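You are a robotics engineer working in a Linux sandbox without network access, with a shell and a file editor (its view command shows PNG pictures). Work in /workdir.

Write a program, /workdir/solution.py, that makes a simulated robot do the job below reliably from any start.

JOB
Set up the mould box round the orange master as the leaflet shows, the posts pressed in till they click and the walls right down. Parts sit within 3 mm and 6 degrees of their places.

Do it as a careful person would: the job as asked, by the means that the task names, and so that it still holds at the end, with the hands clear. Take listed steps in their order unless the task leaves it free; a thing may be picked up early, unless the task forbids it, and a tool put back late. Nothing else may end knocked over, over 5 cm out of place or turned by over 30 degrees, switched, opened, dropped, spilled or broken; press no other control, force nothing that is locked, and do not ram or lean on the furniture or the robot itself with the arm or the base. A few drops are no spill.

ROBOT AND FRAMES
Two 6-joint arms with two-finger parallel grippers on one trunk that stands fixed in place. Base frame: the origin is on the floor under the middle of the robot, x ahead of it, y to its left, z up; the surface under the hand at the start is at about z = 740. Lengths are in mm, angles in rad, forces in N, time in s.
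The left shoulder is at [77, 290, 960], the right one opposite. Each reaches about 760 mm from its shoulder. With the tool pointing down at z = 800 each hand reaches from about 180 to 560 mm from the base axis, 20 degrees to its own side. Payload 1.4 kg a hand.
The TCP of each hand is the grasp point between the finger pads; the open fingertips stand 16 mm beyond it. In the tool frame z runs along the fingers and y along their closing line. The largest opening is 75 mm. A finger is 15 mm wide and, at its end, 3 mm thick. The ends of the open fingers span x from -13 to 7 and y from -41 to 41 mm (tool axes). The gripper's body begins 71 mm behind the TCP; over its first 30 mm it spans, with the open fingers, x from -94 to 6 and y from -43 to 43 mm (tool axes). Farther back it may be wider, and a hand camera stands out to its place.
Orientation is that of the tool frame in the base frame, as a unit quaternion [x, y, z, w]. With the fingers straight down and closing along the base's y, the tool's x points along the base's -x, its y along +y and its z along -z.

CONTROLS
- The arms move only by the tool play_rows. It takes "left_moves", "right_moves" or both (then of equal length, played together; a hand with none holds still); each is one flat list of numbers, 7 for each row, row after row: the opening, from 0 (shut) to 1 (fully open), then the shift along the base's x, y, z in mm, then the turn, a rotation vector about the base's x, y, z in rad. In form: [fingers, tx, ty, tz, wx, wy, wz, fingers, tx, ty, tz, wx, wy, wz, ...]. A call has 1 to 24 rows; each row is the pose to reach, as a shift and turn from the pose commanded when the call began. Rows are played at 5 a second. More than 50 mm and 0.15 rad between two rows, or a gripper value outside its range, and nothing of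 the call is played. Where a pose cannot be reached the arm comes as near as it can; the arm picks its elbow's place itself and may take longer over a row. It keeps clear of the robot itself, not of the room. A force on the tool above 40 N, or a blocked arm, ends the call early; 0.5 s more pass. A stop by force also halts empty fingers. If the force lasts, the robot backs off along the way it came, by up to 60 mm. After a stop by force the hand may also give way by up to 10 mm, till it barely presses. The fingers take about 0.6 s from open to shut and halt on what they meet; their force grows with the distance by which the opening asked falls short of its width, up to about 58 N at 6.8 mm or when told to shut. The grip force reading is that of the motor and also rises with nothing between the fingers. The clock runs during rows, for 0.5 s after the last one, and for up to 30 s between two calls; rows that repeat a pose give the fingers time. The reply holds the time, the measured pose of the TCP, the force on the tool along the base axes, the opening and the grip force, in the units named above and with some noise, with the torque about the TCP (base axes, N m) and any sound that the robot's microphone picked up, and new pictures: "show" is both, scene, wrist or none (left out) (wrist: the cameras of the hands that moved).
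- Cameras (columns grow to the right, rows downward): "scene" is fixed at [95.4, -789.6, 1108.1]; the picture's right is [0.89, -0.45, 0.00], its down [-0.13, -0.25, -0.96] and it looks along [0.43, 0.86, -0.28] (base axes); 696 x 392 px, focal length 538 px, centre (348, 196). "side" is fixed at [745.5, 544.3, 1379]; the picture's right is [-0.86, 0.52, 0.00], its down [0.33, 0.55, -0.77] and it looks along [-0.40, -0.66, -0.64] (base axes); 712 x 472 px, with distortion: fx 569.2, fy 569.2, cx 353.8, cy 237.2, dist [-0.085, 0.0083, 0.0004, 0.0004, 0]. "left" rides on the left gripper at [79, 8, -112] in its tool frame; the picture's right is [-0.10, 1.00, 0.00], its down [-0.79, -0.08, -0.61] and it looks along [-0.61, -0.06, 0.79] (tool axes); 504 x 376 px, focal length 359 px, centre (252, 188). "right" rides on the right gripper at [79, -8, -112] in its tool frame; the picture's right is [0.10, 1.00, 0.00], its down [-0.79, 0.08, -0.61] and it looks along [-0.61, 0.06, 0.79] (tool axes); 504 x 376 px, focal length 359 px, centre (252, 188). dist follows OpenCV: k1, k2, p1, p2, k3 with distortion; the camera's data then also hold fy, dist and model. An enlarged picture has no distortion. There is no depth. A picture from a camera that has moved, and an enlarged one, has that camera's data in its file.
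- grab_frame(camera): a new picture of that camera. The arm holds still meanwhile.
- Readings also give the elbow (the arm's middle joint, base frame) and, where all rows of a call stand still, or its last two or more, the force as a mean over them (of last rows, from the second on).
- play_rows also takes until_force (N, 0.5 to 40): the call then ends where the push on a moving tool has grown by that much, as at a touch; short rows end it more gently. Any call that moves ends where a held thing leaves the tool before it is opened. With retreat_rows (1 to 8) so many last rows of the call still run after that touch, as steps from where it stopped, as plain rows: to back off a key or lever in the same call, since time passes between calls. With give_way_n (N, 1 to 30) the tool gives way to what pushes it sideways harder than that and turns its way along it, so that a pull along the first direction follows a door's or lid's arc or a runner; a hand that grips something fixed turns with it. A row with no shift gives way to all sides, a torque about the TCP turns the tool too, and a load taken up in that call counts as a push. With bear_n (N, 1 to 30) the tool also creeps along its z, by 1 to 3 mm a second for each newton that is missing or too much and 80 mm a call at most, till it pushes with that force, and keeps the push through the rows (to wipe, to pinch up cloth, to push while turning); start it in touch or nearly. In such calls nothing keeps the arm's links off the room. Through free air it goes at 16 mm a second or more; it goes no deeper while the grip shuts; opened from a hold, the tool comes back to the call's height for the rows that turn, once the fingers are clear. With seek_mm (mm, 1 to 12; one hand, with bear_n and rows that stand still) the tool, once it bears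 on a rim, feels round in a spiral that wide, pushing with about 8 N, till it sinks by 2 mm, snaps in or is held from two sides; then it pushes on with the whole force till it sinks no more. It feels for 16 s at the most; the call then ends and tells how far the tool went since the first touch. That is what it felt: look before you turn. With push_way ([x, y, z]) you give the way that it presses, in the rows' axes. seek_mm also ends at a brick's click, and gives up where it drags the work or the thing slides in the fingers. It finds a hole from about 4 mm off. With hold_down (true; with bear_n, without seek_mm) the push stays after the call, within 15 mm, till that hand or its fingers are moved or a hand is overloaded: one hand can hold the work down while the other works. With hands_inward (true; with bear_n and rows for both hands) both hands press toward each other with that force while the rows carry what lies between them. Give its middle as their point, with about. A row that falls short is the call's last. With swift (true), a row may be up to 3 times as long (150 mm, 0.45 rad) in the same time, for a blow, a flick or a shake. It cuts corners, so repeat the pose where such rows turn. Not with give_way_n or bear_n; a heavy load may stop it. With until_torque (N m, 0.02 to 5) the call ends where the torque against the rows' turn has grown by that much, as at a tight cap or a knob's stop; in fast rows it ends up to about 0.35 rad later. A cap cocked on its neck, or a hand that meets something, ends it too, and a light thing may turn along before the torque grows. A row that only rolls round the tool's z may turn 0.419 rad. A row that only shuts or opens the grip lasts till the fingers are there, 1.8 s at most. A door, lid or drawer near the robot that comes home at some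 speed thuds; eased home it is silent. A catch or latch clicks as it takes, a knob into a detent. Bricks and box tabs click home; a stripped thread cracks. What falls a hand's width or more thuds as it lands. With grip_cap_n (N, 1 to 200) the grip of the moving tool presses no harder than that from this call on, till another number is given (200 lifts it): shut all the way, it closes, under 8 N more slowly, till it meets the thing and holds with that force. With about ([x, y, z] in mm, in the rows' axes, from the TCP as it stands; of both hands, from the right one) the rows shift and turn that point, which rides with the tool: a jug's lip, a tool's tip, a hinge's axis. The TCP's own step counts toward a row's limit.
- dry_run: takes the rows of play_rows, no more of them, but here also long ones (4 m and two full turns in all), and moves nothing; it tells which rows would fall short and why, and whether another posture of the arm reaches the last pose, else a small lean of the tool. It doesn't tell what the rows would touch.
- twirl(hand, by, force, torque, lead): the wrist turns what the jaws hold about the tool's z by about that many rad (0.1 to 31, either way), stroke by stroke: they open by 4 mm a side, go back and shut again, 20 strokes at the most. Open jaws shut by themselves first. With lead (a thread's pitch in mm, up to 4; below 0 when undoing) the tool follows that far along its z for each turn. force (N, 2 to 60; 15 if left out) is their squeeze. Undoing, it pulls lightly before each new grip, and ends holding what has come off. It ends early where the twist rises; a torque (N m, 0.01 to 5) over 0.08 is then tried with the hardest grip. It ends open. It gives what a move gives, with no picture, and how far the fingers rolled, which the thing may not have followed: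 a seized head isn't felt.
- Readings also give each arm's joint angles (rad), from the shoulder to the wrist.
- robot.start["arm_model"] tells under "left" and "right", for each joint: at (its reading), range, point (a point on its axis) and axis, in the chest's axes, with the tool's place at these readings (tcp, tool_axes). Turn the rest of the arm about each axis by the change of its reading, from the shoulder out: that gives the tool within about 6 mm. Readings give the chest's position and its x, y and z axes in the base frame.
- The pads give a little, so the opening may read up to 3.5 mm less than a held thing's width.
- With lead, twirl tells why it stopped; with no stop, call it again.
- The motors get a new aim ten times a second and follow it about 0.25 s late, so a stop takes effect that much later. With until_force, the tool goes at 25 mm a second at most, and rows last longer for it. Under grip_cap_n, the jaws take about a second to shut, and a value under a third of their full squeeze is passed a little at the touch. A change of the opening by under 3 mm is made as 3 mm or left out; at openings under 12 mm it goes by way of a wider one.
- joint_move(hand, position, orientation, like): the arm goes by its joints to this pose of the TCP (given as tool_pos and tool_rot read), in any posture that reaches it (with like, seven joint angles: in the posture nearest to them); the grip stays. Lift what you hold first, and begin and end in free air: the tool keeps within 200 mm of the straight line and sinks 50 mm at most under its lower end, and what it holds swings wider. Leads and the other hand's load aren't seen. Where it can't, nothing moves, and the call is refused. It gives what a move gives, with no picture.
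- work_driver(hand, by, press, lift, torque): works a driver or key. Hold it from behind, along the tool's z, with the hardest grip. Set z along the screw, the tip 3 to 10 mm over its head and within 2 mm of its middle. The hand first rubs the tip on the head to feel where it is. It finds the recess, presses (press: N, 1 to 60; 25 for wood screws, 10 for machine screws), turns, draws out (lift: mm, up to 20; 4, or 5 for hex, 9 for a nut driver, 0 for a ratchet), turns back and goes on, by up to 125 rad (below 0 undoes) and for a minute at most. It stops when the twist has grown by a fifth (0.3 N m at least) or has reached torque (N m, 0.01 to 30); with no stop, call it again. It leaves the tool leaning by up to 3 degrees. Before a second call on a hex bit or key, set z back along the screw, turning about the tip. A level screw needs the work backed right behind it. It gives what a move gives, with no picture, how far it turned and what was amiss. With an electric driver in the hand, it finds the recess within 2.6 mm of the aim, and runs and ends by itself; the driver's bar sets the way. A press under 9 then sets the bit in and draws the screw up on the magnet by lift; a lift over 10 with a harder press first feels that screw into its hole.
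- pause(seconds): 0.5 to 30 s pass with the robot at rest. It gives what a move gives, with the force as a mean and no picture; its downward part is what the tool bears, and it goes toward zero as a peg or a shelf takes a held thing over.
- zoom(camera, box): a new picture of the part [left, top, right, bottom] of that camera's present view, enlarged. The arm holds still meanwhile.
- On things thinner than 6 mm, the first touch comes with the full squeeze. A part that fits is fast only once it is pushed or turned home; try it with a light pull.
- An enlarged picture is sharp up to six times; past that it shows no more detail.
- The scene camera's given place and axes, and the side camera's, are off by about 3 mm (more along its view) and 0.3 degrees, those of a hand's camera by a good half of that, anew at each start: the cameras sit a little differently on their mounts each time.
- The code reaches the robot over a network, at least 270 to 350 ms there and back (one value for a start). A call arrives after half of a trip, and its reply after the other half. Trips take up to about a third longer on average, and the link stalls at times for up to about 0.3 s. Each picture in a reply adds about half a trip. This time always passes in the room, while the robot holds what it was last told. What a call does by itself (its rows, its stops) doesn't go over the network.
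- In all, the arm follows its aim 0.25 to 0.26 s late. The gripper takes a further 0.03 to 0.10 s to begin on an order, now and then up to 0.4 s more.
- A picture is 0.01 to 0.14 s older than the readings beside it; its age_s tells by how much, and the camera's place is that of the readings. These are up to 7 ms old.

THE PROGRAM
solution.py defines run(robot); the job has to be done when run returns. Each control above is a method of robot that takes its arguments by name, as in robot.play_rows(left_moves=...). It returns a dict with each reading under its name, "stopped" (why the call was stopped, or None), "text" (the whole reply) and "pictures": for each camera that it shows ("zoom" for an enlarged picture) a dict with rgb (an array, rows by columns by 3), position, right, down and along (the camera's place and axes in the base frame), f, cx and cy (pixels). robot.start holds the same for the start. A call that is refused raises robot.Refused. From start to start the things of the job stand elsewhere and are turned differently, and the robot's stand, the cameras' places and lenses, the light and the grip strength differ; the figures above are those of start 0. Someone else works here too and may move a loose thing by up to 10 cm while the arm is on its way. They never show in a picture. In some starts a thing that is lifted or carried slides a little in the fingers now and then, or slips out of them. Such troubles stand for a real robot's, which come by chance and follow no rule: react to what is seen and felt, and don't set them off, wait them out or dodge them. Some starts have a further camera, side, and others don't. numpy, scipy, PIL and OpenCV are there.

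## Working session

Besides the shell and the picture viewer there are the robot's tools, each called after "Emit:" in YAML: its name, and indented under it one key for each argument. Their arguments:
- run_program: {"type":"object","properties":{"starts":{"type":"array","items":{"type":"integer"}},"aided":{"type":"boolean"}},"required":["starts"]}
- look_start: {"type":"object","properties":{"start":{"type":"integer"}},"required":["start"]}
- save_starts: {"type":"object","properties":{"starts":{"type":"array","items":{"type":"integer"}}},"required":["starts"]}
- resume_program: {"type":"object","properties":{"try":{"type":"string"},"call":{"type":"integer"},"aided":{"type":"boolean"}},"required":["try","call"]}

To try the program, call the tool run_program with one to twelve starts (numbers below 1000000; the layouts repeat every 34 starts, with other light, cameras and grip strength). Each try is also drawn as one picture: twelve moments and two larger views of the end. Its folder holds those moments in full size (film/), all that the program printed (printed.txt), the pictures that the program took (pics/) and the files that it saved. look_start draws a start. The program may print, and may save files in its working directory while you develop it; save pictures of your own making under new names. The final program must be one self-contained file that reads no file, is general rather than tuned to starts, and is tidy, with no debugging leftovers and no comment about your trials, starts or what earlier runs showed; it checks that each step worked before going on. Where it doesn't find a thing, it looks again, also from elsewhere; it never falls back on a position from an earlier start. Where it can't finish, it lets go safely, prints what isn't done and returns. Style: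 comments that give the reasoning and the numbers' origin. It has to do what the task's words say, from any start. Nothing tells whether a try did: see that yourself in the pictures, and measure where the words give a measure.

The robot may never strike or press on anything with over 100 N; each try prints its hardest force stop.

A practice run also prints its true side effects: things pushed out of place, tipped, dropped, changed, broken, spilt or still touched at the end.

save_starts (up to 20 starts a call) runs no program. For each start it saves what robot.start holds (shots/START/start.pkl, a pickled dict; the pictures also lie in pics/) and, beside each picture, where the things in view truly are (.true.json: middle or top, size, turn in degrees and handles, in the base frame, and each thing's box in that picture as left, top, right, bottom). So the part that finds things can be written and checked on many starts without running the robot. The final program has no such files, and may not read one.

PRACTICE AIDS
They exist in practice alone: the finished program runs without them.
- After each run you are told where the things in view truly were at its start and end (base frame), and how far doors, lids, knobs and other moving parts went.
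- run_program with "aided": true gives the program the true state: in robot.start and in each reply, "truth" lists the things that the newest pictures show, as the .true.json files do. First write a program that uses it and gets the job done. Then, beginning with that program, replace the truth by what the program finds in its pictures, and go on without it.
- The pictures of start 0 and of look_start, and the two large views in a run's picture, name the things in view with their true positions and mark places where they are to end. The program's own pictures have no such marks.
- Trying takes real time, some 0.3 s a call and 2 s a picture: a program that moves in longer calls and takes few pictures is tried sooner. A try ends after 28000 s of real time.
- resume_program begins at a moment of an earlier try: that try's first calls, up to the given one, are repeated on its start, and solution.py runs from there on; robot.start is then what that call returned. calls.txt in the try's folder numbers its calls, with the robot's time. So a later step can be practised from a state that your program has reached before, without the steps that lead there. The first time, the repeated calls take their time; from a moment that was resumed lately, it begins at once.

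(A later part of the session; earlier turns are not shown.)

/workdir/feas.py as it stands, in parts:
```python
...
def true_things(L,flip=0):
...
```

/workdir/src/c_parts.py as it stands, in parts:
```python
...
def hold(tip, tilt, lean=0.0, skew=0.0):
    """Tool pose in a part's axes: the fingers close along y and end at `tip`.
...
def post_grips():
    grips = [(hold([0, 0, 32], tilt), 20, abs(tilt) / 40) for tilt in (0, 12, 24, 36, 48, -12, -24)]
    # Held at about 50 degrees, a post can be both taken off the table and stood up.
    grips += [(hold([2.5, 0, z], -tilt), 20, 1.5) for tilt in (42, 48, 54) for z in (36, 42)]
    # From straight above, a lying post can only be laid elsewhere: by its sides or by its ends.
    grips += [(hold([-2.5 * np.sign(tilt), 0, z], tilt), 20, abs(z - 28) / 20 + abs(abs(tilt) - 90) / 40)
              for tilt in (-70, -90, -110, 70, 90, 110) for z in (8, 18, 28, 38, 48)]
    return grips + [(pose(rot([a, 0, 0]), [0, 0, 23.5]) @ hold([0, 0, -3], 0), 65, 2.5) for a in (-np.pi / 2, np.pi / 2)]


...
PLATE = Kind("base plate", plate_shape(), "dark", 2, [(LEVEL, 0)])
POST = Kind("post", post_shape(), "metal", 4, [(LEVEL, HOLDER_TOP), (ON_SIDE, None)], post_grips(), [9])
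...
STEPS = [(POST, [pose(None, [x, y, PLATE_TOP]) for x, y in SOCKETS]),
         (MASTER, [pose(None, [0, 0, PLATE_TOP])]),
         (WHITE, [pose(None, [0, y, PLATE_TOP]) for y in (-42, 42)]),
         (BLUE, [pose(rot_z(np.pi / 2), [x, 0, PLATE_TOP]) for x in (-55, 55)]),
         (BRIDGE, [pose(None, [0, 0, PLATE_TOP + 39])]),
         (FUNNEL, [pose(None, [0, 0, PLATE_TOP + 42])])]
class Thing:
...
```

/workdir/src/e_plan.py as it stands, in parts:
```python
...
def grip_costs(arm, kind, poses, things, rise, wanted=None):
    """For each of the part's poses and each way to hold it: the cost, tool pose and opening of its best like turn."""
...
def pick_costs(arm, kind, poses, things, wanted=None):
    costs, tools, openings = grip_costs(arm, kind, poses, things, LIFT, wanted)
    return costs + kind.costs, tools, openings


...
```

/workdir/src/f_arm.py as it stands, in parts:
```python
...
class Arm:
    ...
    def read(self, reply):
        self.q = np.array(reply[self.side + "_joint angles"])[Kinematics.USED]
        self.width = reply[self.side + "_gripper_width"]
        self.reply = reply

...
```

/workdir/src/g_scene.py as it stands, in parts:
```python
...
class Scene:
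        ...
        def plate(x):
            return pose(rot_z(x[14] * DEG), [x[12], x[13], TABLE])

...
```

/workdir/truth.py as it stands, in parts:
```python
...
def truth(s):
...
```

```bash
cd /workdir && cat src/g_scene.py src/dev_log.py exp6.py feas2.py feas.py data.py dev.py truth.py mont.py
```

```text
# ---------------------------------------------------------------- knowing where things are

COUNTS = {POST: 4, MASTER: 1, WHITE: 2, BLUE: 2, BRIDGE: 1, FUNNEL: 1, POST_HOLDER: 1, FUNNEL_HOLDER: 1}
# Places to look at, each a hand's picture apart: a first round, and a second one between them.
FIRST_LOOKS = [(x, y) for y, xs in ((130, (330, 490, 650)), (350, (650, 490, 330)), (-50, (330, 490, 650)), (-250, (650, 490, 330))) for x in xs]
SECOND_LOOKS = [(x, y) for y in (460, 240, 40, -150, -350) for x in (260, 410, 570, 720)]


def flipped(kind, T):
    """A lying post looks much the same end for end."""
    return nudged(T @ pose(None, kind.middle), np.zeros(3), np.pi * UP) @ pose(None, -kind.middle)


def levelled(kind, T):
    """The pose with its tilt taken out, if it is near one of the kind's ways to rest."""
    ups = [rest[2, :3] @ turn[:3, :3] for rest in kind.rests for turn in kind.turns]
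    up = T[:3, :3] @ max(ups, key=lambda up: up @ T[2, :3])
    if up[2] < np.cos(8 * DEG):
        return T
    return nudged(T @ pose(None, kind.middle), np.zeros(3), np.cross(up, UP)) @ pose(None, -kind.middle)


class Scene:
    """The arms' cameras, and what they have shown of the things on the table."""

    def __init__(self, robot):
        self.robot = robot
        self.arms = [Arm(robot, "left"), Arm(robot, "right")]
        self.things, self.plate, self.working = [], None, None

    def others(self, *some):
        return [thing for thing in self.things if thing not in some]

    def built(self):
        return [thing for thing in self.things if thing.place is not None]

    def height(self):
        """A height at which the hand clears everything; a post in its holder is the tallest loose thing."""
        resting = self.others(*[arm.held for arm in self.arms])
        return max([TABLE + 76] + [apply(thing.T, thing.kind.corners)[:, 2].max() for thing in resting]) + 28

    def park(self, arm):
        """Beside the robot and high up, out of the other arm's way."""
        side = np.sign(arm.true.origin[1])
        arm.travel(pose(rot_z(0.5 * side) @ np.diag([-1.0, 1, -1]), [290, 440 * side, 960]), self.height())

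    def travel(self, arm, goal):
        if self.working is not arm:
            self.park(next(other for other in self.arms if other is not arm))
            self.working = arm
        arm.travel(goal, self.height())

    def turn_to(self, arm, target, *how):
        """Brings the arm's camera to bear on a point; tells whether the arm can do so."""
        goal = arm.facing(np.asarray(target, float), *how)
        if goal is not None:
            if not arm.held:
                arm.opening = 75.0
            self.travel(arm, goal)
        return goal is not None

    def nearer_arm(self, point):
        return min(self.arms, key=lambda arm: np.linalg.norm(arm.true.origin[:2] - point[:2]) - 120 * (arm is self.working))

    def covers(self, view, *but):
        """What may hide something in this view; the margins allow for the doubt about its place."""
        return [(thing.kind.shape, thing.T, 1.0) for thing in self.others(*but)
                if view.inside(view.project(thing.middle), -view.f / 3)]

    def set_plate(self, T):
        self.plate.T = T
        for thing in self.built():
            thing.T = T @ thing.place

    # ------------------------------------------------------------ the arms' own errors

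    def spot_plate(self, view, centre, radius):
        """The plate's pose in a wide picture whose camera may be some degrees off, or None."""
        fits = [fit(view, PLATE.shape, T, (20, 20, 12, 3, 3, 4), reach)
                for score, T in search(view, PLATE, centre, radius, 5.0, 3) if score > 0.3 for reach in (16, 8)]
        T, support = max(fits, key=lambda found: found[1], default=(None, 0))
        self.robot.note("spot", support, T)  #DEV
        return T if support > 0.45 else None

    def calibrate(self):
        """Sees the plate from seven postures of each arm and finds the joints' errors that make them agree."""
        for arm in self.arms:
            if not arm.find_mount(arm.view(self.robot.start["pictures"][arm.side])):
                arm.grip(75.0)
                arm.find_mount(arm.picture())
        for _ in range(3):
            sightings, T = [], None
            for x, y in sorted(FIRST_LOOKS + SECOND_LOOKS + [(450, 0)], key=lambda at: np.hypot(at[0] - 450, at[1]))[:12]:
                arm = self.nearer_arm(np.array([x, y + 1]))
                if T is None and self.turn_to(arm, [x, y, TABLE], 400, 0, 15):
                    T = self.spot_plate(arm.picture(), np.array([x, y]), 220)
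            if T is None:
                continue
            for arm in self.arms:
                for how in ((290, 0, 25, 0), (250, 35, 35, 15), (250, -35, 35, -15), (260, 0, 52, 0),
                            (250, 0, 15, 60), (250, 0, 15, -60), (330, 0, 35, 0)):
                    if self.turn_to(arm, [*T[:2, 3], TABLE + PLATE_TOP], *how):
                        view = arm.picture()
                        seen = self.spot_plate(view, T[:2, 3], 140)
                        if seen is not None:
                            sightings.append((arm, view.q, inv(view.pose) @ seen))
                            self.agree(sightings)
                            T = arm.true.forward(view.q) @ arm.mount @ sightings[-1][2]
            if all(sum(arm is s[0] for s in sightings) >= 4 for arm in self.arms):
                T, misses = self.agree(sightings)
                print("cal", len(sightings), misses.round(1), [(a.true.offsets / DEG).round(1) for a in self.arms])  #DEV
                # The joints' play leaves about 1 mm; far more means that the plate was moved meanwhile.
                if np.sort(misses)[-2] < 4:
                    self.plate = Thing(PLATE, T)
                    self.things.append(self.plate)
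                    return
        raise Trouble("the base plate wasn't found")

    def agree(self, sightings):
        """Sets the joints' offsets; gives the plate's pose and how far (mm) each sighting misses it."""
        def seen():
            return [arm.true.forward(q) @ arm.mount @ T for arm, q, T in sightings]

        def plate(x):
            return pose(rot_z(x[14] * DEG), [x[12], x[13], TABLE])

        def misses(x):
            for arm, offsets in zip(self.arms, x[:12].reshape(2, 6)):
                arm.true.set_offsets(offsets * DEG)
            # A turn counts as it would at 300 mm; the plate looks the same turned by half a turn.
            gaps = [np.r_[gap(plate(x), T @ PLATE.turns[int(T[:3, 0] @ plate(x)[:3, 0] < 0)])] for T in seen()]
            return np.r_[(gaps * np.array([1, 1, 1, 300, 300, 300])).ravel(), x[:12] / np.tile([0.8, 0.6, 0.7, 2, 2, 2.5], 2)]

        last = seen()[-1]
        first = np.r_[np.zeros(12), last[:2, 3], np.arctan2(last[1, 0], last[0, 0]) / DEG]
        x = least_squares(misses, first, loss="soft_l1", max_nfev=40).x
        return plate(x), np.sqrt((misses(x)[:-12].reshape(-1, 6) ** 2).mean(1))

    # ------------------------------------------------------------ the parts

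    def examine(self, arm, kind, T, but=()):
        """Fits a thing that may lie at T in an enlarged picture: its pose, and how well the edges bear it out."""
        view = arm.zoom(apply(T, kind.corners))
        covers = self.covers(view, *but)
        starts = [T, flipped(kind, T)] if kind is POST and abs(T[2, 2]) < 0.5 else [T]
        fits = [fit(view, kind.shape, start, (5, 5, 2.5, 1.5, 1.5, 4), reach, covers) for start in starts for reach in (5, 2.5)]
        self.robot.note("examine", arm.side, kind.name, T, fits)  #DEV
        T, support = max(fits, key=lambda found: found[1])
        return levelled(kind, T), support

    def taken(self, kind, T, but=()):
        """Whether a known thing is where this one is supposed to be; holders do hold things."""
        middle = apply(T, kind.middle)
        return any(np.linalg.norm(thing.middle - middle) < 18 if thing.kind is kind else
                   thing.kind.shape.distance(apply(inv(thing.T), middle[None]))[0] < 0 for thing in self.others(*but))

    def candidates(self, arm, kind, view, centre, radius, known):
        """Adds to `known` what the view shows of a kind, as [merit, pose]: a thing seen twice is there once."""
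        for score, T in search(view, kind, centre, radius, 5.0 if kind is POST_HOLDER else 2.8):
            middle = apply(T, kind.middle)
            same = [entry for entry in known if np.linalg.norm((apply(entry[1], kind.middle) - middle)[:2]) < 19]
            sure = sum(merit > SURE for merit, _ in known) >= self.missing(kind)
            if (score < 0.45 or min(np.linalg.norm(middle - other.true.origin) for other in self.arms) > 780
                    or self.taken(kind, T) or any(merit > SURE for merit, _ in same) or sure):
                continue
            T, support = self.examine(arm, kind, T)
            self.robot.note("cand", arm.side, kind.name, score, support, T)  #DEV
            if not same:
                known.append([score * support, T])
            elif score * support > same[0][0]:
                same[0][:] = score * support, T

    def missing(self, kind):
        return COUNTS[kind] - sum(thing.kind is kind for thing in self.things)

    def survey(self, looks, thorough=False):
        """Looks at places in turn for the things that are missing, till each is found beyond doubt."""
        found = {kind: [] for kind in COUNTS if self.missing(kind) and (thorough or len(kind.holds))}
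        for x, y, turn in looks:
            wanted = [kind for kind in found if sum(merit > SURE for merit, _ in found[kind]) < self.missing(kind)]
            arm = self.arms[0] if y > 20 else self.arms[1]
            if wanted and self.turn_to(arm, [x, y, TABLE], 340, turn, 5):
                view = arm.picture()
                for kind in wanted:
                    self.candidates(arm, kind, view, np.array([x, y]), 260, found[kind])
        for merit, T, kind in sorted(([*entry, kind] for kind in found for entry in found[kind]), key=lambda entry: -entry[0]):
            if merit > LIKELY and self.missing(kind) and not self.taken(kind, T):
                self.things.append(Thing(kind, T))

    def find_all(self):
        self.survey([(x, y, 0) for x, y in FIRST_LOOKS], True)
        self.survey([(x, y, 20) for x, y in SECOND_LOOKS])
        # The walls stand in a row in their holder.
        walls = [thing for thing in self.things if thing.kind in (WHITE, BLUE) and thing.T[2, 2] > 0.9]
        if walls:
            yaw = np.angle(sum((wall.T[0, 0] + 1j * wall.T[1, 0]) ** 2 for wall in walls)) / 2
            self.things.append(Thing(WALL_HOLDER, pose(rot_z(yaw), [*np.mean([wall.middle for wall in walls], 0)[:2], TABLE])))


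SURE, LIKELY = 0.45, 0.2

# ---------------------------------------------------------------- development only
import pickle, hashlib, time as _time, traceback, signal, threading, os, sys
WALL_LIMIT = globals().get("WALL_LIMIT", 600)
CPU_GAP_LIMIT = 90
def _strip(r):
    out = dict(r)
    out["pictures"] = {c: dict(p, rgb=hashlib.md5(np.ascontiguousarray(p["rgb"]).tobytes()).hexdigest()) for c, p in (r.get("pictures") or {}).items()}
    return out
class Watchdog(BaseException):
    pass
class Logged:
    def __init__(self, robot):
        self.r = robot; self.start = robot.start; self.Refused = robot.Refused
        self.log = [("start", {}, _strip(robot.start))]
        self.notes = []; self.t0 = _time.time(); self.cpu = _time.process_time(); self.wait = {}
    def note(self, *a):
        self.notes.append((len(self.log) - 1,) + a)
    def __getattr__(self, name):
        f = getattr(self.r, name)
        def call(**kw):
            t = _time.time()
            if t - self.t0 > WALL_LIMIT: raise Watchdog("wall limit")
            try:
                r = f(**kw)
            except self.Refused as e:
                self.log.append((name, kw, {"refused": str(e)})); raise
            finally:
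                self.cpu = _time.process_time()
            w = self.wait.setdefault(name, [0, 0.0]); w[0] += 1; w[1] = round(w[1] + _time.time() - t, 1)
            self.log.append((name, kw, _strip(r)))
            return r
        return call
    def save(self):
        pickle.dump({"log": self.log, "notes": self.notes}, open("log.pkl", "wb"))
_run = run
def run(robot):
    global LOG
    L = LOG = Logged(robot)
    t0 = _time.process_time()
    done = threading.Event(); main = threading.main_thread().ident
    def guard():
        while not done.wait(5):
            if _time.process_time() - L.cpu > CPU_GAP_LIMIT or _time.time() - L.t0 > WALL_LIMIT + 90:
                print("WATCHDOG"); traceback.print_stack(sys._current_frames()[main], file=sys.stdout); L.save(); sys.stdout.flush(); os._exit(1)
    threading.Thread(target=guard, daemon=True).start()
    try:
        _run(L)
    except Watchdog as e:
        print("WATCHDOG", e)
    finally:
        done.set(); L.save()
        print("cpu %.0f s, wall %.0f s, %d calls" % (_time.process_time() - t0, _time.time() - L.t0, len(L.log) - 1), L.wait)
WALL_LIMIT = 400
def run(robot):
    np.set_printoptions(precision=2, suppress=True, linewidth=200)
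    S = Scene(robot); S.calibrate(); S.find_all()
    robot.note("things", [(t.kind.name, t.T) for t in S.things]); print(len(S.things), "things")
    S.park(S.working)
from feas import *
from multiprocessing import Pool
def one(s):
    t0=time.time(); things=true_things(truth(s),s%2); plate=[t for t in things if t.kind is PLATE][0]; msg=[]
    for kind,places in STEPS:
        places=list(places)
        for it in range(12):
            parts=[t for t in things if t.kind is kind and t.place is None]
            if not places or not parts: break
            m=next_move(arms,things,parts,plate,places)
            if m is None:
                msg.append(kind.name[:2]+':NONE'); p=parts[0]; p.place=places.pop(); p.T=plate.T@p.place; continue
            lean=np.degrees(np.arccos(min(1,np.abs(m.hold[:3,1]).max())))
            msg.append(kind.name[:2]+('L' if m.thing.T[2,2]<.5 else '')+('>' if m.place is None else ':')+'%.0f%s'%(m.cost,m.arm.side[0])+('/%d'%round(lean) if lean>1 else ''))
            m.thing.T=m.goal
            if m.place is not None: m.thing.place=m.place; places=[p for p in places if not np.allclose(p,m.place)]
    return '%d %s %.0fs'%(s,' '.join(msg),time.time()-t0)
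if __name__=='__main__':
    with Pool(2) as p:
        for r in p.imap(one,[int(a) for a in sys.argv[1:]] or range(34)): print(r,flush=True)
from dev import *
from truth import truth
st=pickle.load(open('shots/0/start.pkl','rb'))
class A:
    def __init__(s,side): s.side=side; s.K=Kinematics(st,side); s.solve=s.K.inverse
arms=[A('left'),A('right')]
KN={'mould base plate':PLATE,'fluted master model':MASTER,'long white wall':WHITE,'notched blue wall':BLUE,'yellow bridge bar':BRIDGE,'red pouring funnel':FUNNEL,'slotted corner post':POST,'post holder':POST_HOLDER,'wall holder':WALL_HOLDER,'funnel holder':FUNNEL_HOLDER}
def true_things(L,flip=0):
    out=[]
    for t in L:
        k=KN.get(t['name'])
        if k is None: continue
        R=rot_z(t['yaw']*DEG); c=np.array(t['centre'],float)
        if k is POST and t['tilt']>45: R=R@rot_z(flip*np.pi)@ON_SIDE
        m=k.middle if k is not PLATE else np.array([0,0,12.])
        if k in (POST_HOLDER,WALL_HOLDER,FUNNEL_HOLDER,MASTER,BRIDGE): T=pose(R,[c[0],c[1],t['foot_top_z'][0]])
        else: T=pose(R,c-R@m)
        out.append(Thing(k,T))
    W=[t for t in out if t.kind in (WHITE,BLUE)]
    if len(W)==4 and not any(t.kind is WALL_HOLDER for t in out):
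        c=np.mean([w.T[:3,3] for w in W],0); out.append(Thing(WALL_HOLDER,pose(W[0].T[:3,:3],[c[0],c[1],740])))
    return out
if __name__=='__main__':
  print(len(hand_points(38)[0]))
  RISE={POST:22,MASTER:18,WHITE:62,BLUE:62,BRIDGE:20,FUNNEL:25}
  for s in range(34):
    t0=time.time()
    things=true_things(truth(s),s%2); plate=[t for t in things if t.kind is PLATE][0]; msg=[]
    for kind,places in STEPS:
        places=list(places); parts=[t for t in things if t.kind is kind]
        parts.sort(key=lambda t:t.T[2,2])
        for p in parts:
            others=[t for t in things if t is not p]; best=(np.inf,); pk=pl=np.inf
            for a in arms:
                c0=grip_costs(a,kind,[p.T],others,18)[0][0]+kind.costs
                c1=grip_costs(a,kind,[plate.T@P for P in places],others,RISE[kind])[0]
                pk=min(pk,c0.min()); pl=min(pl,(c1+kind.costs).min())
                c=c0+c1; i,j=np.unravel_index(c.argmin(),c.shape)
                if c[i,j]<best[0]: best=(c[i,j],a.side,i,j)
            tag=kind.name[:2]+('L' if p.T[2,2]<.5 else '')
            msg.append(tag+(':%.0f%s'%(best[0],best[1][0]) if best[0]<np.inf else ':[%.0f|%.0f]'%(pk,pl)))
            P=places.pop(best[2] if best[0]<np.inf else 0); p.T=plate.T@P
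    print(s,np.round(plate.T[:2,3]),' '.join(msg),'%.0fs'%(time.time()-t0),flush=True)
from feas import *
class Fake:
    def __init__(s,start): s.start=start
def load_run(d):
    D=pickle.load(open(d+'/log.pkl','rb')); by={}
    for f in glob.glob(d+'/pics/*.png'):
        a=np.array(Image.open(f).convert('RGB')); by[hashlib.md5(a.tobytes()).hexdigest()]=(a,f)
    for name,kw,r in D['log']:
        for p in (r.get('pictures') or {}).values():
            if p['rgb'] in by: p['rgb'],p['file']=by[p['rgb']]
    return D
def all_truth(D):
    seen={}
    for name,kw,r in D['log']:
        for t in r.get('truth') or []:
            if 'size' in t: seen[(t['name'],tuple(np.round(np.array(t['centre'])/8)))]=t
    out=[]
    for t in seen.values():
        if not any(o['name']==t['name'] and np.linalg.norm(np.subtract(o['centre'],t['centre']))<5 for o in out): out.append(t)
    return out
RUNS=sorted(glob.glob('runs/00[89]_start*'))
def setup(d):
    D=load_run(d); rob=Fake(D['log'][0][2]); arms={s:Arm(rob,s) for s in('left','right')}
    cal=pickle.load(open('cals.pkl','rb'))[d]
    for s,a in arms.items(): a.true.offsets,a.mount=cal[s]
    pics=[(kw['camera'],r['pictures'][kw['camera']]) for n,kw,r in D['log'] if n=='grab_frame']
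    views=[arms[c].view(p) for c,p in pics]
    things=true_things(all_truth(D)); P=[t for t in things if t.kind is PLATE][0].T
    rng=np.random.default_rng(0)
    Q=max((fit(views[6],PLATE.shape,nudged(P,rng.normal(size=3)*[6,6,0],np.zeros(3)),(20,20,.1,.01,.01,4),12) for r in range(12)),key=lambda x:x[1])[0]
    for t in things: t.T=Q@inv(P)@t.T
    return arms,views,things
RUNS=[r for r in RUNS if not r.endswith('45')]
import json,glob,pickle,hashlib,os,sys,time
from PIL import Image
from mont import mont
def load_src(*names):
    for n in (names or [f for f in sorted(glob.glob('/workdir/src/[a-z]_*.py'))]):
        exec(compile(open(n).read(),n,'exec'),globals())
load_src()
np.set_printoptions(precision=2,suppress=True,linewidth=190)
def load_pic(f):
    p=json.load(open(f[:-4]+'.json')); p['rgb']=np.array(Image.open(f).convert('RGB')); return p
def draw(view,items,scale=2,img=None,dot=1):
    im=cv2.resize(view.rgb[:,:,::-1],None,fx=scale,fy=scale,interpolation=cv2.INTER_CUBIC) if img is None else img
    for it in items:
        shape,T=it[:2]; cov=it[2] if len(it)>2 else (); col=it[3] if len(it)>3 else (0,255,0)
        p,t,w=visible_edges(view,shape,T,cov)
        for u in view.project(apply(T,p)):
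            cv2.circle(im,tuple(np.round(((u+0.5)*scale-0.5)*16).astype(int)),int(16*dot),col,-1,cv2.LINE_AA,4)
    return im
def shape_fit(make,par,views,Ts,free,schedule=((12,2.0),(8,1.5),(4,1.0),(2.5,0.7),(2,0.7),(1.5,0.7)),prior=(30,0.1),covers=None,verbose=True):
    """fit shape parameters and one pose per view"""
    par=dict(par); Ts=[T.copy() for T in Ts]; n=len(free); T0=[T.copy() for T in Ts]; p0=dict(par)
    for reach,sigma in schedule:
        S=make(**par); D=[make(**dict(par,**{k:par[k]+1e-3})) for k in free]
        data=[]
        for i,(v,T) in enumerate(zip(views,Ts)):
            eye=apply(inv(T),v.pose[:3,3]); P,Tn,W=S.edges(eye)
            p,t,w=visible_edges(v,S,T,covers[i] if covers else ())
            if len(p)==0: data.append(None); continue
            idx=np.array([np.abs(P-x).sum(1).argmin() for x in p])
            loc,px,nr=outline(v,T,p,t); J=twist_rows(v,loc,nr,T[:3,3])
            Js=np.stack([(J[:,:3]*((d.edges(eye)[0][idx]-p)@T[:3,:3].T/1e-3)).sum(1) for d in D],1) if n else np.zeros((len(p),0))
            data.append((J,Js,w,*edge_candidates(v,px,nr,reach,sigma)))
        N=n+6*len(Ts); x=np.zeros(N)
        for width in np.geomspace(reach*0.6,max(reach*0.25,0.5),5):
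            H=np.zeros((N,N)); g=np.zeros(N); sup=[]
            H[np.arange(n),np.arange(n)]=1/3.0**2; g[:n]=[(p0[k]-par[k])/9 for k in free]
            for i,d in enumerate(data):
                s=slice(n+6*i,n+6*i+6); L=np.diag([prior[0]**-2.]*3+[prior[1]**-2.]*3); H[s,s]+=L; g[s]+=L@np.r_[gap(Ts[i],T0[i])]
                if d is None: sup.append(0); continue
                J,Js,w,o,st=d; ix=np.r_[np.arange(n),np.arange(N)[s]]; A=np.c_[Js,J]
                m,c=soft_match(o,st,A@x[ix],width); ww=w*c/width**2
                H[np.ix_(ix,ix)]+=A.T@(A*ww[:,None]); g[ix]+=A.T@(ww*m); sup.append((c*w).sum()/w.sum())
            x=np.linalg.solve(H,g)
        for k,d in zip(free,x[:n]): par[k]+=d
        Ts=[nudged(T,x[n+6*i:n+6*i+3],x[n+6*i+3:n+6*i+6]) for i,T in enumerate(Ts)]
    if verbose: print({k:round(float(par[k]),2) for k in free},'sd',np.sqrt(np.diag(np.linalg.inv(H)))[:n],'support',np.array(sup))
    return par,Ts,np.array(sup)
import json,glob
def truth(s):
    seen=set(); out=[]
    for f in sorted(glob.glob(f'/workdir/shots/{s}/pics/*.true.json')):
        for t in json.load(open(f))['things']:
            if 'centre' not in t: 
                k=json.dumps({a:b for a,b in t.items() if a!='box'})
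            else: k=(t['name'],tuple(t['centre']))
            if k in seen: continue
            seen.add(k); out.append(t)
    return out
import sys,cv2,numpy as np
def mont(files,out,cols=2,scale=1.0,label=True):
    ims=[cv2.imread(f) if isinstance(f,str) else f for f in files]
    h=max(i.shape[0] for i in ims); w=max(i.shape[1] for i in ims)
    rows=(len(ims)+cols-1)//cols
    M=np.zeros((rows*h,cols*w,3),np.uint8)
    for k,i in enumerate(ims):
        i=i.copy()
        if label and isinstance(files[k],str):
            cv2.putText(i,'/'.join(files[k].split('/')[-3::2]),(3,14),0,0.45,(0,0,0),3); cv2.putText(i,'/'.join(files[k].split('/')[-3::2]),(3,14),0,0.45,(0,255,255),1)
        M[k//cols*h:k//cols*h+i.shape[0],k%cols*w:k%cols*w+i.shape[1]]=i
    if scale!=1: M=cv2.resize(M,None,fx=scale,fy=scale,interpolation=cv2.INTER_AREA if scale<1 else cv2.INTER_CUBIC)
    cv2.imwrite(out,M)
if __name__=='__main__':
    mont(sys.argv[4:],sys.argv[1],int(sys.argv[2]),float(sys.argv[3]))
```

View /workdir/start0/pics/000_side.png

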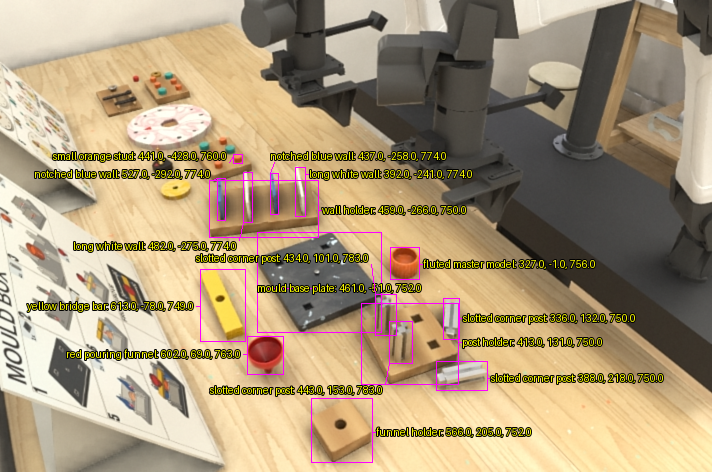

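```bash
cd /workdir && export OMP_NUM_THREADS=1 OPENBLAS_NUM_THREADS=1 && cat > t17.py <<'E'
from feas import *
from multiprocessing import Pool
def regrip(kind,grips):
    kind.holds=np.array([T for T,_,_ in grips]); kind.widths=np.array([w for _,w,_ in grips]); kind.costs=np.array([c for _,_,c in grips]); kind.settled=np.arange(len(grips))
neg=[(hold([2.5,0,z],-t),20,1.5) for t in (36,42,48,54) for z in (36,42)]
pos=[(hold([-2.5,0,z],t),20,1.5) for t in (54,60,66) for z in (36,42,48)]
regrip(POST,neg+pos); N=len(neg)
def one(s):
    things=true_things(truth(s),s%2); plate=[t for t in things if t.kind is PLATE][0]
    posts=[t for t in things if t.kind is POST]; ly=[p for p in posts if p.T[2,2]<.5]
    places=STEPS[0][1]; out='%2d plate %s ly %d |'%(s,plate.T[:2,3].round(),len(ly))
    for filled in (0,1):
      for i,P in enumerate(places):
        oth=[t for t in things if t.kind is not POST]+([Thing(POST,plate.T@Q) for j,Q in enumerate(places) if j!=i] if filled else [])
        c=np.min([grip_costs(a,POST,[plate.T@P],oth,17)[0][0] for a in arms],0)
        out+=' '+('n' if np.isfinite(c[:N]).any() else '-')+('p' if np.isfinite(c[N:]).any() else '-')
      out+=' |'
    for p in ly:
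        c=np.min([pick_costs(a,POST,[p.T],[t for t in things if t is not p])[0][0] for a in arms],0)
        out+=' '+('n' if np.isfinite(c[:N]).any() else '-')+('p' if np.isfinite(c[N:]).any() else '-')
    return out
if __name__=='__main__':
    with Pool(2) as p:
        for r in p.imap(one,range(34)): print(r,flush=True)
E
python3 t17.py
```

```text
 0 plate [461. -51.] ly 2 | np np -p np | np np -p np | -- --
 1 plate [397.  -4.] ly 3 | np np np np | np np np np | -- -- --
 2 plate [454.  16.] ly 2 | np np np np | np np np np | np np
 3 plate [402.   6.] ly 2 | np np np np | np np np np | -p n-
 4 plate [468.  41.] ly 2 | np np np -p | np np np -p | np np
 5 plate [340. -98.] ly 1 | np np np np | np np np np | np
 6 plate [481.  24.] ly 1 | -p np np np | -p np np np | np
 7 plate [361.  34.] ly 3 | np -p np -p | np -p np -p | np -p --
 8 plate [391.   7.] ly 3 | np np np np | np np np np | -p -p --
 9 plate [431.  63.] ly 2 | np np -p np | np np -p np | -p n-
10 plate [338. -34.] ly 2 | np np np np | np np np np | -- -p
11 plate [426.  35.] ly 3 | -p np np np | -p np np np | n- n- n-
12 plate [461. -16.] ly 2 | np np np np | np np np np | -p np
13 plate [560. -39.] ly 2 | -p -p -p -p | -p -p -p -p | n- np
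14 plate [390.  48.] ly 3 | np np np -p | np np np -p | -p -- n-
15 plate [366.   9.] ly 2 | np -p np -p | np -p np -p | -- --
16 plate [491.  58.] ly 3 | np -p np np | np -p np np | -p -- --
17 plate [506. 110.] ly 3 | np np np np | np np np np | n- np n-
18 plate [349.   4.] ly 2 | np np np np | np np np np | -- -p
19 plate [369. -19.] ly 1 | np np np np | np np np np | --
20 plate [469.  10.] ly 2 | np np np np | np np np np | -- --
21 plate [392.  46.] ly 2 | np np np np | np np np np | -- n-
22 plate [479.  19.] ly 2 | np np np np | np np np np | np np
23 plate [362.  40.] ly 2 | np np np np | np np np np | n- n-
24 plate [407. -43.] ly 2 | np np np np | np np np np | -- np
25 plate [387. -17.] ly 1 | np -p -p -p | np -p -p -p | np
26 plate [377. -11.] ly 3 | np -p -p np | np -p -p np | np np n-
27 plate [464. -45.] ly 3 | np np np np | np np np np | np -- n-
28 plate [427. 101.] ly 2 | np np -p -p | np np -p -p | -p --
29 plate [433. -61.] ly 3 | np np np np | np np np np | np np -p
30 plate [466.  34.] ly 3 | np np np np | np np np np | -- -- np
31 plate [426. -47.] ly 1 | np -p np np | np -p np np | np
32 plate [472.  73.] ly 1 | np np np np | np np np np | -p
33 plate [377.  20.] ly 3 | np np np np | np np np np | -p -- -p
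```

```bash
cd /workdir && export OMP_NUM_THREADS=1 OPENBLAS_NUM_THREADS=1 && python3 - <<'E'
import re
s=open('src/c_parts.py').read()
s=s.replace("""    # Held at about 50 degrees, a post can be both taken off the table and stood up.
    grips += [(hold([2.5, 0, z], -tilt), 20, 1.5) for tilt in (42, 48, 54) for z in (36, 42)]
""","""    # Held aslant, a post can be both taken off the table and stood up.
    grips += [(hold([-2.5 * np.sign(tilt), 0, z], tilt), 20, 1.5) for tilt in (-42, -48, -54, 54, 59, 64) for z in (36, 42)]
""")
open('src/c_parts.py','w').write(s)
E
python3 feas2.py
```

```text
0 po:2l po:2r poL:7l poL>5l poL:3l ma:2r wh:2r wh:2r bl:2r bl:2r br:7r/15 fu:2l 4s
1 po:1l poL>5l poL:3l poL>4l poL:3l poL>5l poL:3r ma:2l wh:2r wh:2r bl:2r bl:2r br:5l fu:2l 7s
2 po:2l po:2l poL:3l poL:3l ma:2l wh:3r wh:3r bl:2r bl:13r/9 br:12l/42 fu:2l 4s
3 po:2l po:2l poL:4l poL:3l ma:2l wh:2r wh:2r bl:2r bl:4r br:7r/15 fu:1l 1s
4 po:2l po:2l poL:3l poL:3l ma:2l wh:3r wh:3r bl:2r bl:8r/3 br:3l fu:2l 1s
5 po:1l po:2r po:2l poL:3l ma:2l wh:2r wh:2r bl:2r bl:2r br:5r fu:1r 2s
6 po:2l po:2l po:2l poL:3l ma:2l wh:2r wh:3l bl:3l bl:2r br:4r fu:2l 2s
7 po:2l poL:3l poL:4l poL>8l poL:3l ma:2l wh:2r wh:2r bl:2r bl:2r br:2l fu:2l 4s
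8 po:1l poL:3l poL:3l poL>4l poL:3r ma:2l wh:2r wh:2r bl:2r bl:12r/9 br:3l fu:2l 3s
9 po:2l po:1l poL:3l poL:4l ma:2l wh:3l wh:2r bl:2r bl:3r br:9l/30 fu:1l 5s
10 po:1l po:1l poL>7l poL:3r poL:3l ma:2l wh:2r wh:3r bl:2r bl:13r/9 br:2r fu:1l 2s
11 po:2l poL:3l poL>4l poL:3l poL:3l ma:2l wh:2r wh:3r bl:3r bl:10r/6 br:10l/30 fu:2l 5s
12 po:2l po:2l poL:3l poL:3l ma:3l wh:2r wh:2r bl:2r bl:3r br:13r/30 fu:2l 3s
13 po:2l po:2r poL:3l poL>4l poL:3l ma:2r wh:3r wh:3r bl:5r bl:4r br>5l br:3r fu:2l 6s
14 po:2l poL:3l poL>4l poL:3l poL>5l poL:3l ma:2l wh:2r wh:2r bl:3r bl:2r br:10l/30 fu:1l 7s
15 po:2l po:1l poL:3l poL>4l poL:3l ma:2l wh:2r wh:2r bl:2r bl:2r br:4r fu:2l 3s
16 po:2l poL:3l poL:3l poL>4l poL:3l ma:2l wh:3r wh:3r bl:2r bl:NONE br>12r/15 br:2l fu:2l 6s
17 po:2l poL:3l poL:3l poL:3l ma:2l wh:2l wh:5r bl:5l bl:3r br>19l/42 br:2l fu:2l 3s
18 po:2l po:1l poL>4l poL:3l poL>4l poL:3l ma:2l wh:2r wh:2r bl:2r bl:2r br:3l fu:2l 5s
19 po:1l po:2l po:1l poL:3l ma:2l wh:2r wh:2r bl:2r bl:2r br:7r/15 fu:2l 2s
20 po:2l po:2l poL>4l poL:3l poL>4l poL:3l ma:2r wh:3r wh:2r bl:2r bl:12r/9 br:3l fu:2l 5s
21 po:1l po:1l poL>4l poL:3r poL:4l ma:2l wh:2r wh:3l bl:2r bl:2r br:10l/30 fu:1l 6s
22 po:2l po:2l poL:3l poL:3l ma:3l wh:3r wh:2r bl:3r bl:4r br:11l/30 fu:2l 4s
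23 po:2l po:1l poL>4l poL:3l poL:4l ma:2l wh:2r wh:2r bl:2r bl:3r br:3r fu:2r 3s
24 po:2l po:1l poL:3l poL>5l poL:3l ma:2l wh:2r wh:2r bl:2r bl:2r br:4l fu:2l 4s
25 po:1l po:2l po:1l poL:3l ma:3l wh:2r wh:2r bl:2r bl:2r br:3r fu:1l 2s
26 po:1l poL:3l poL>4r poL:3r poL>6l poL:3l ma:2l wh:2r wh:2r bl:2r bl:3r br:3l fu:2l 5s
27 po:2l poL:3r poL:3l poL>5l poL:3l ma:3l wh:3r wh:2r bl:2r bl:2r br>18r/42 br:2r fu:2l 5s
28 po:2l po:1l poL:3l poL>4l poL:3l ma:3l wh:2l wh:2r bl:2r bl:3r br:3l fu:2l 3s
29 po:2l poL:3l poL:3l poL:5l ma:2l wh:2r wh:2r bl:2r bl:2r br:11l/30 fu:2r 4s
30 po:2l poL:3l poL>5l poL:3l poL>5l poL:3l ma:2l wh:2r wh:7r/3 bl:3r bl:18r/16 br:16l/42 fu:2r 7s
31 po:2l po:2l po:2l poL:3l ma:2l wh:2r wh:2r bl:2r bl:2r br:3r fu:2l 2s
32 po:2l po:2l po:2l poL>4l poL:3r ma:2l wh:2r wh:4l bl:3l bl:9r/6 br>19r/42 br:2l fu:3l 6s
33 po:2l poL:3l poL:3l poL:3l ma:2r wh:2r wh:2r bl:2r bl:2r br:14r/42 fu:2l 3s
```

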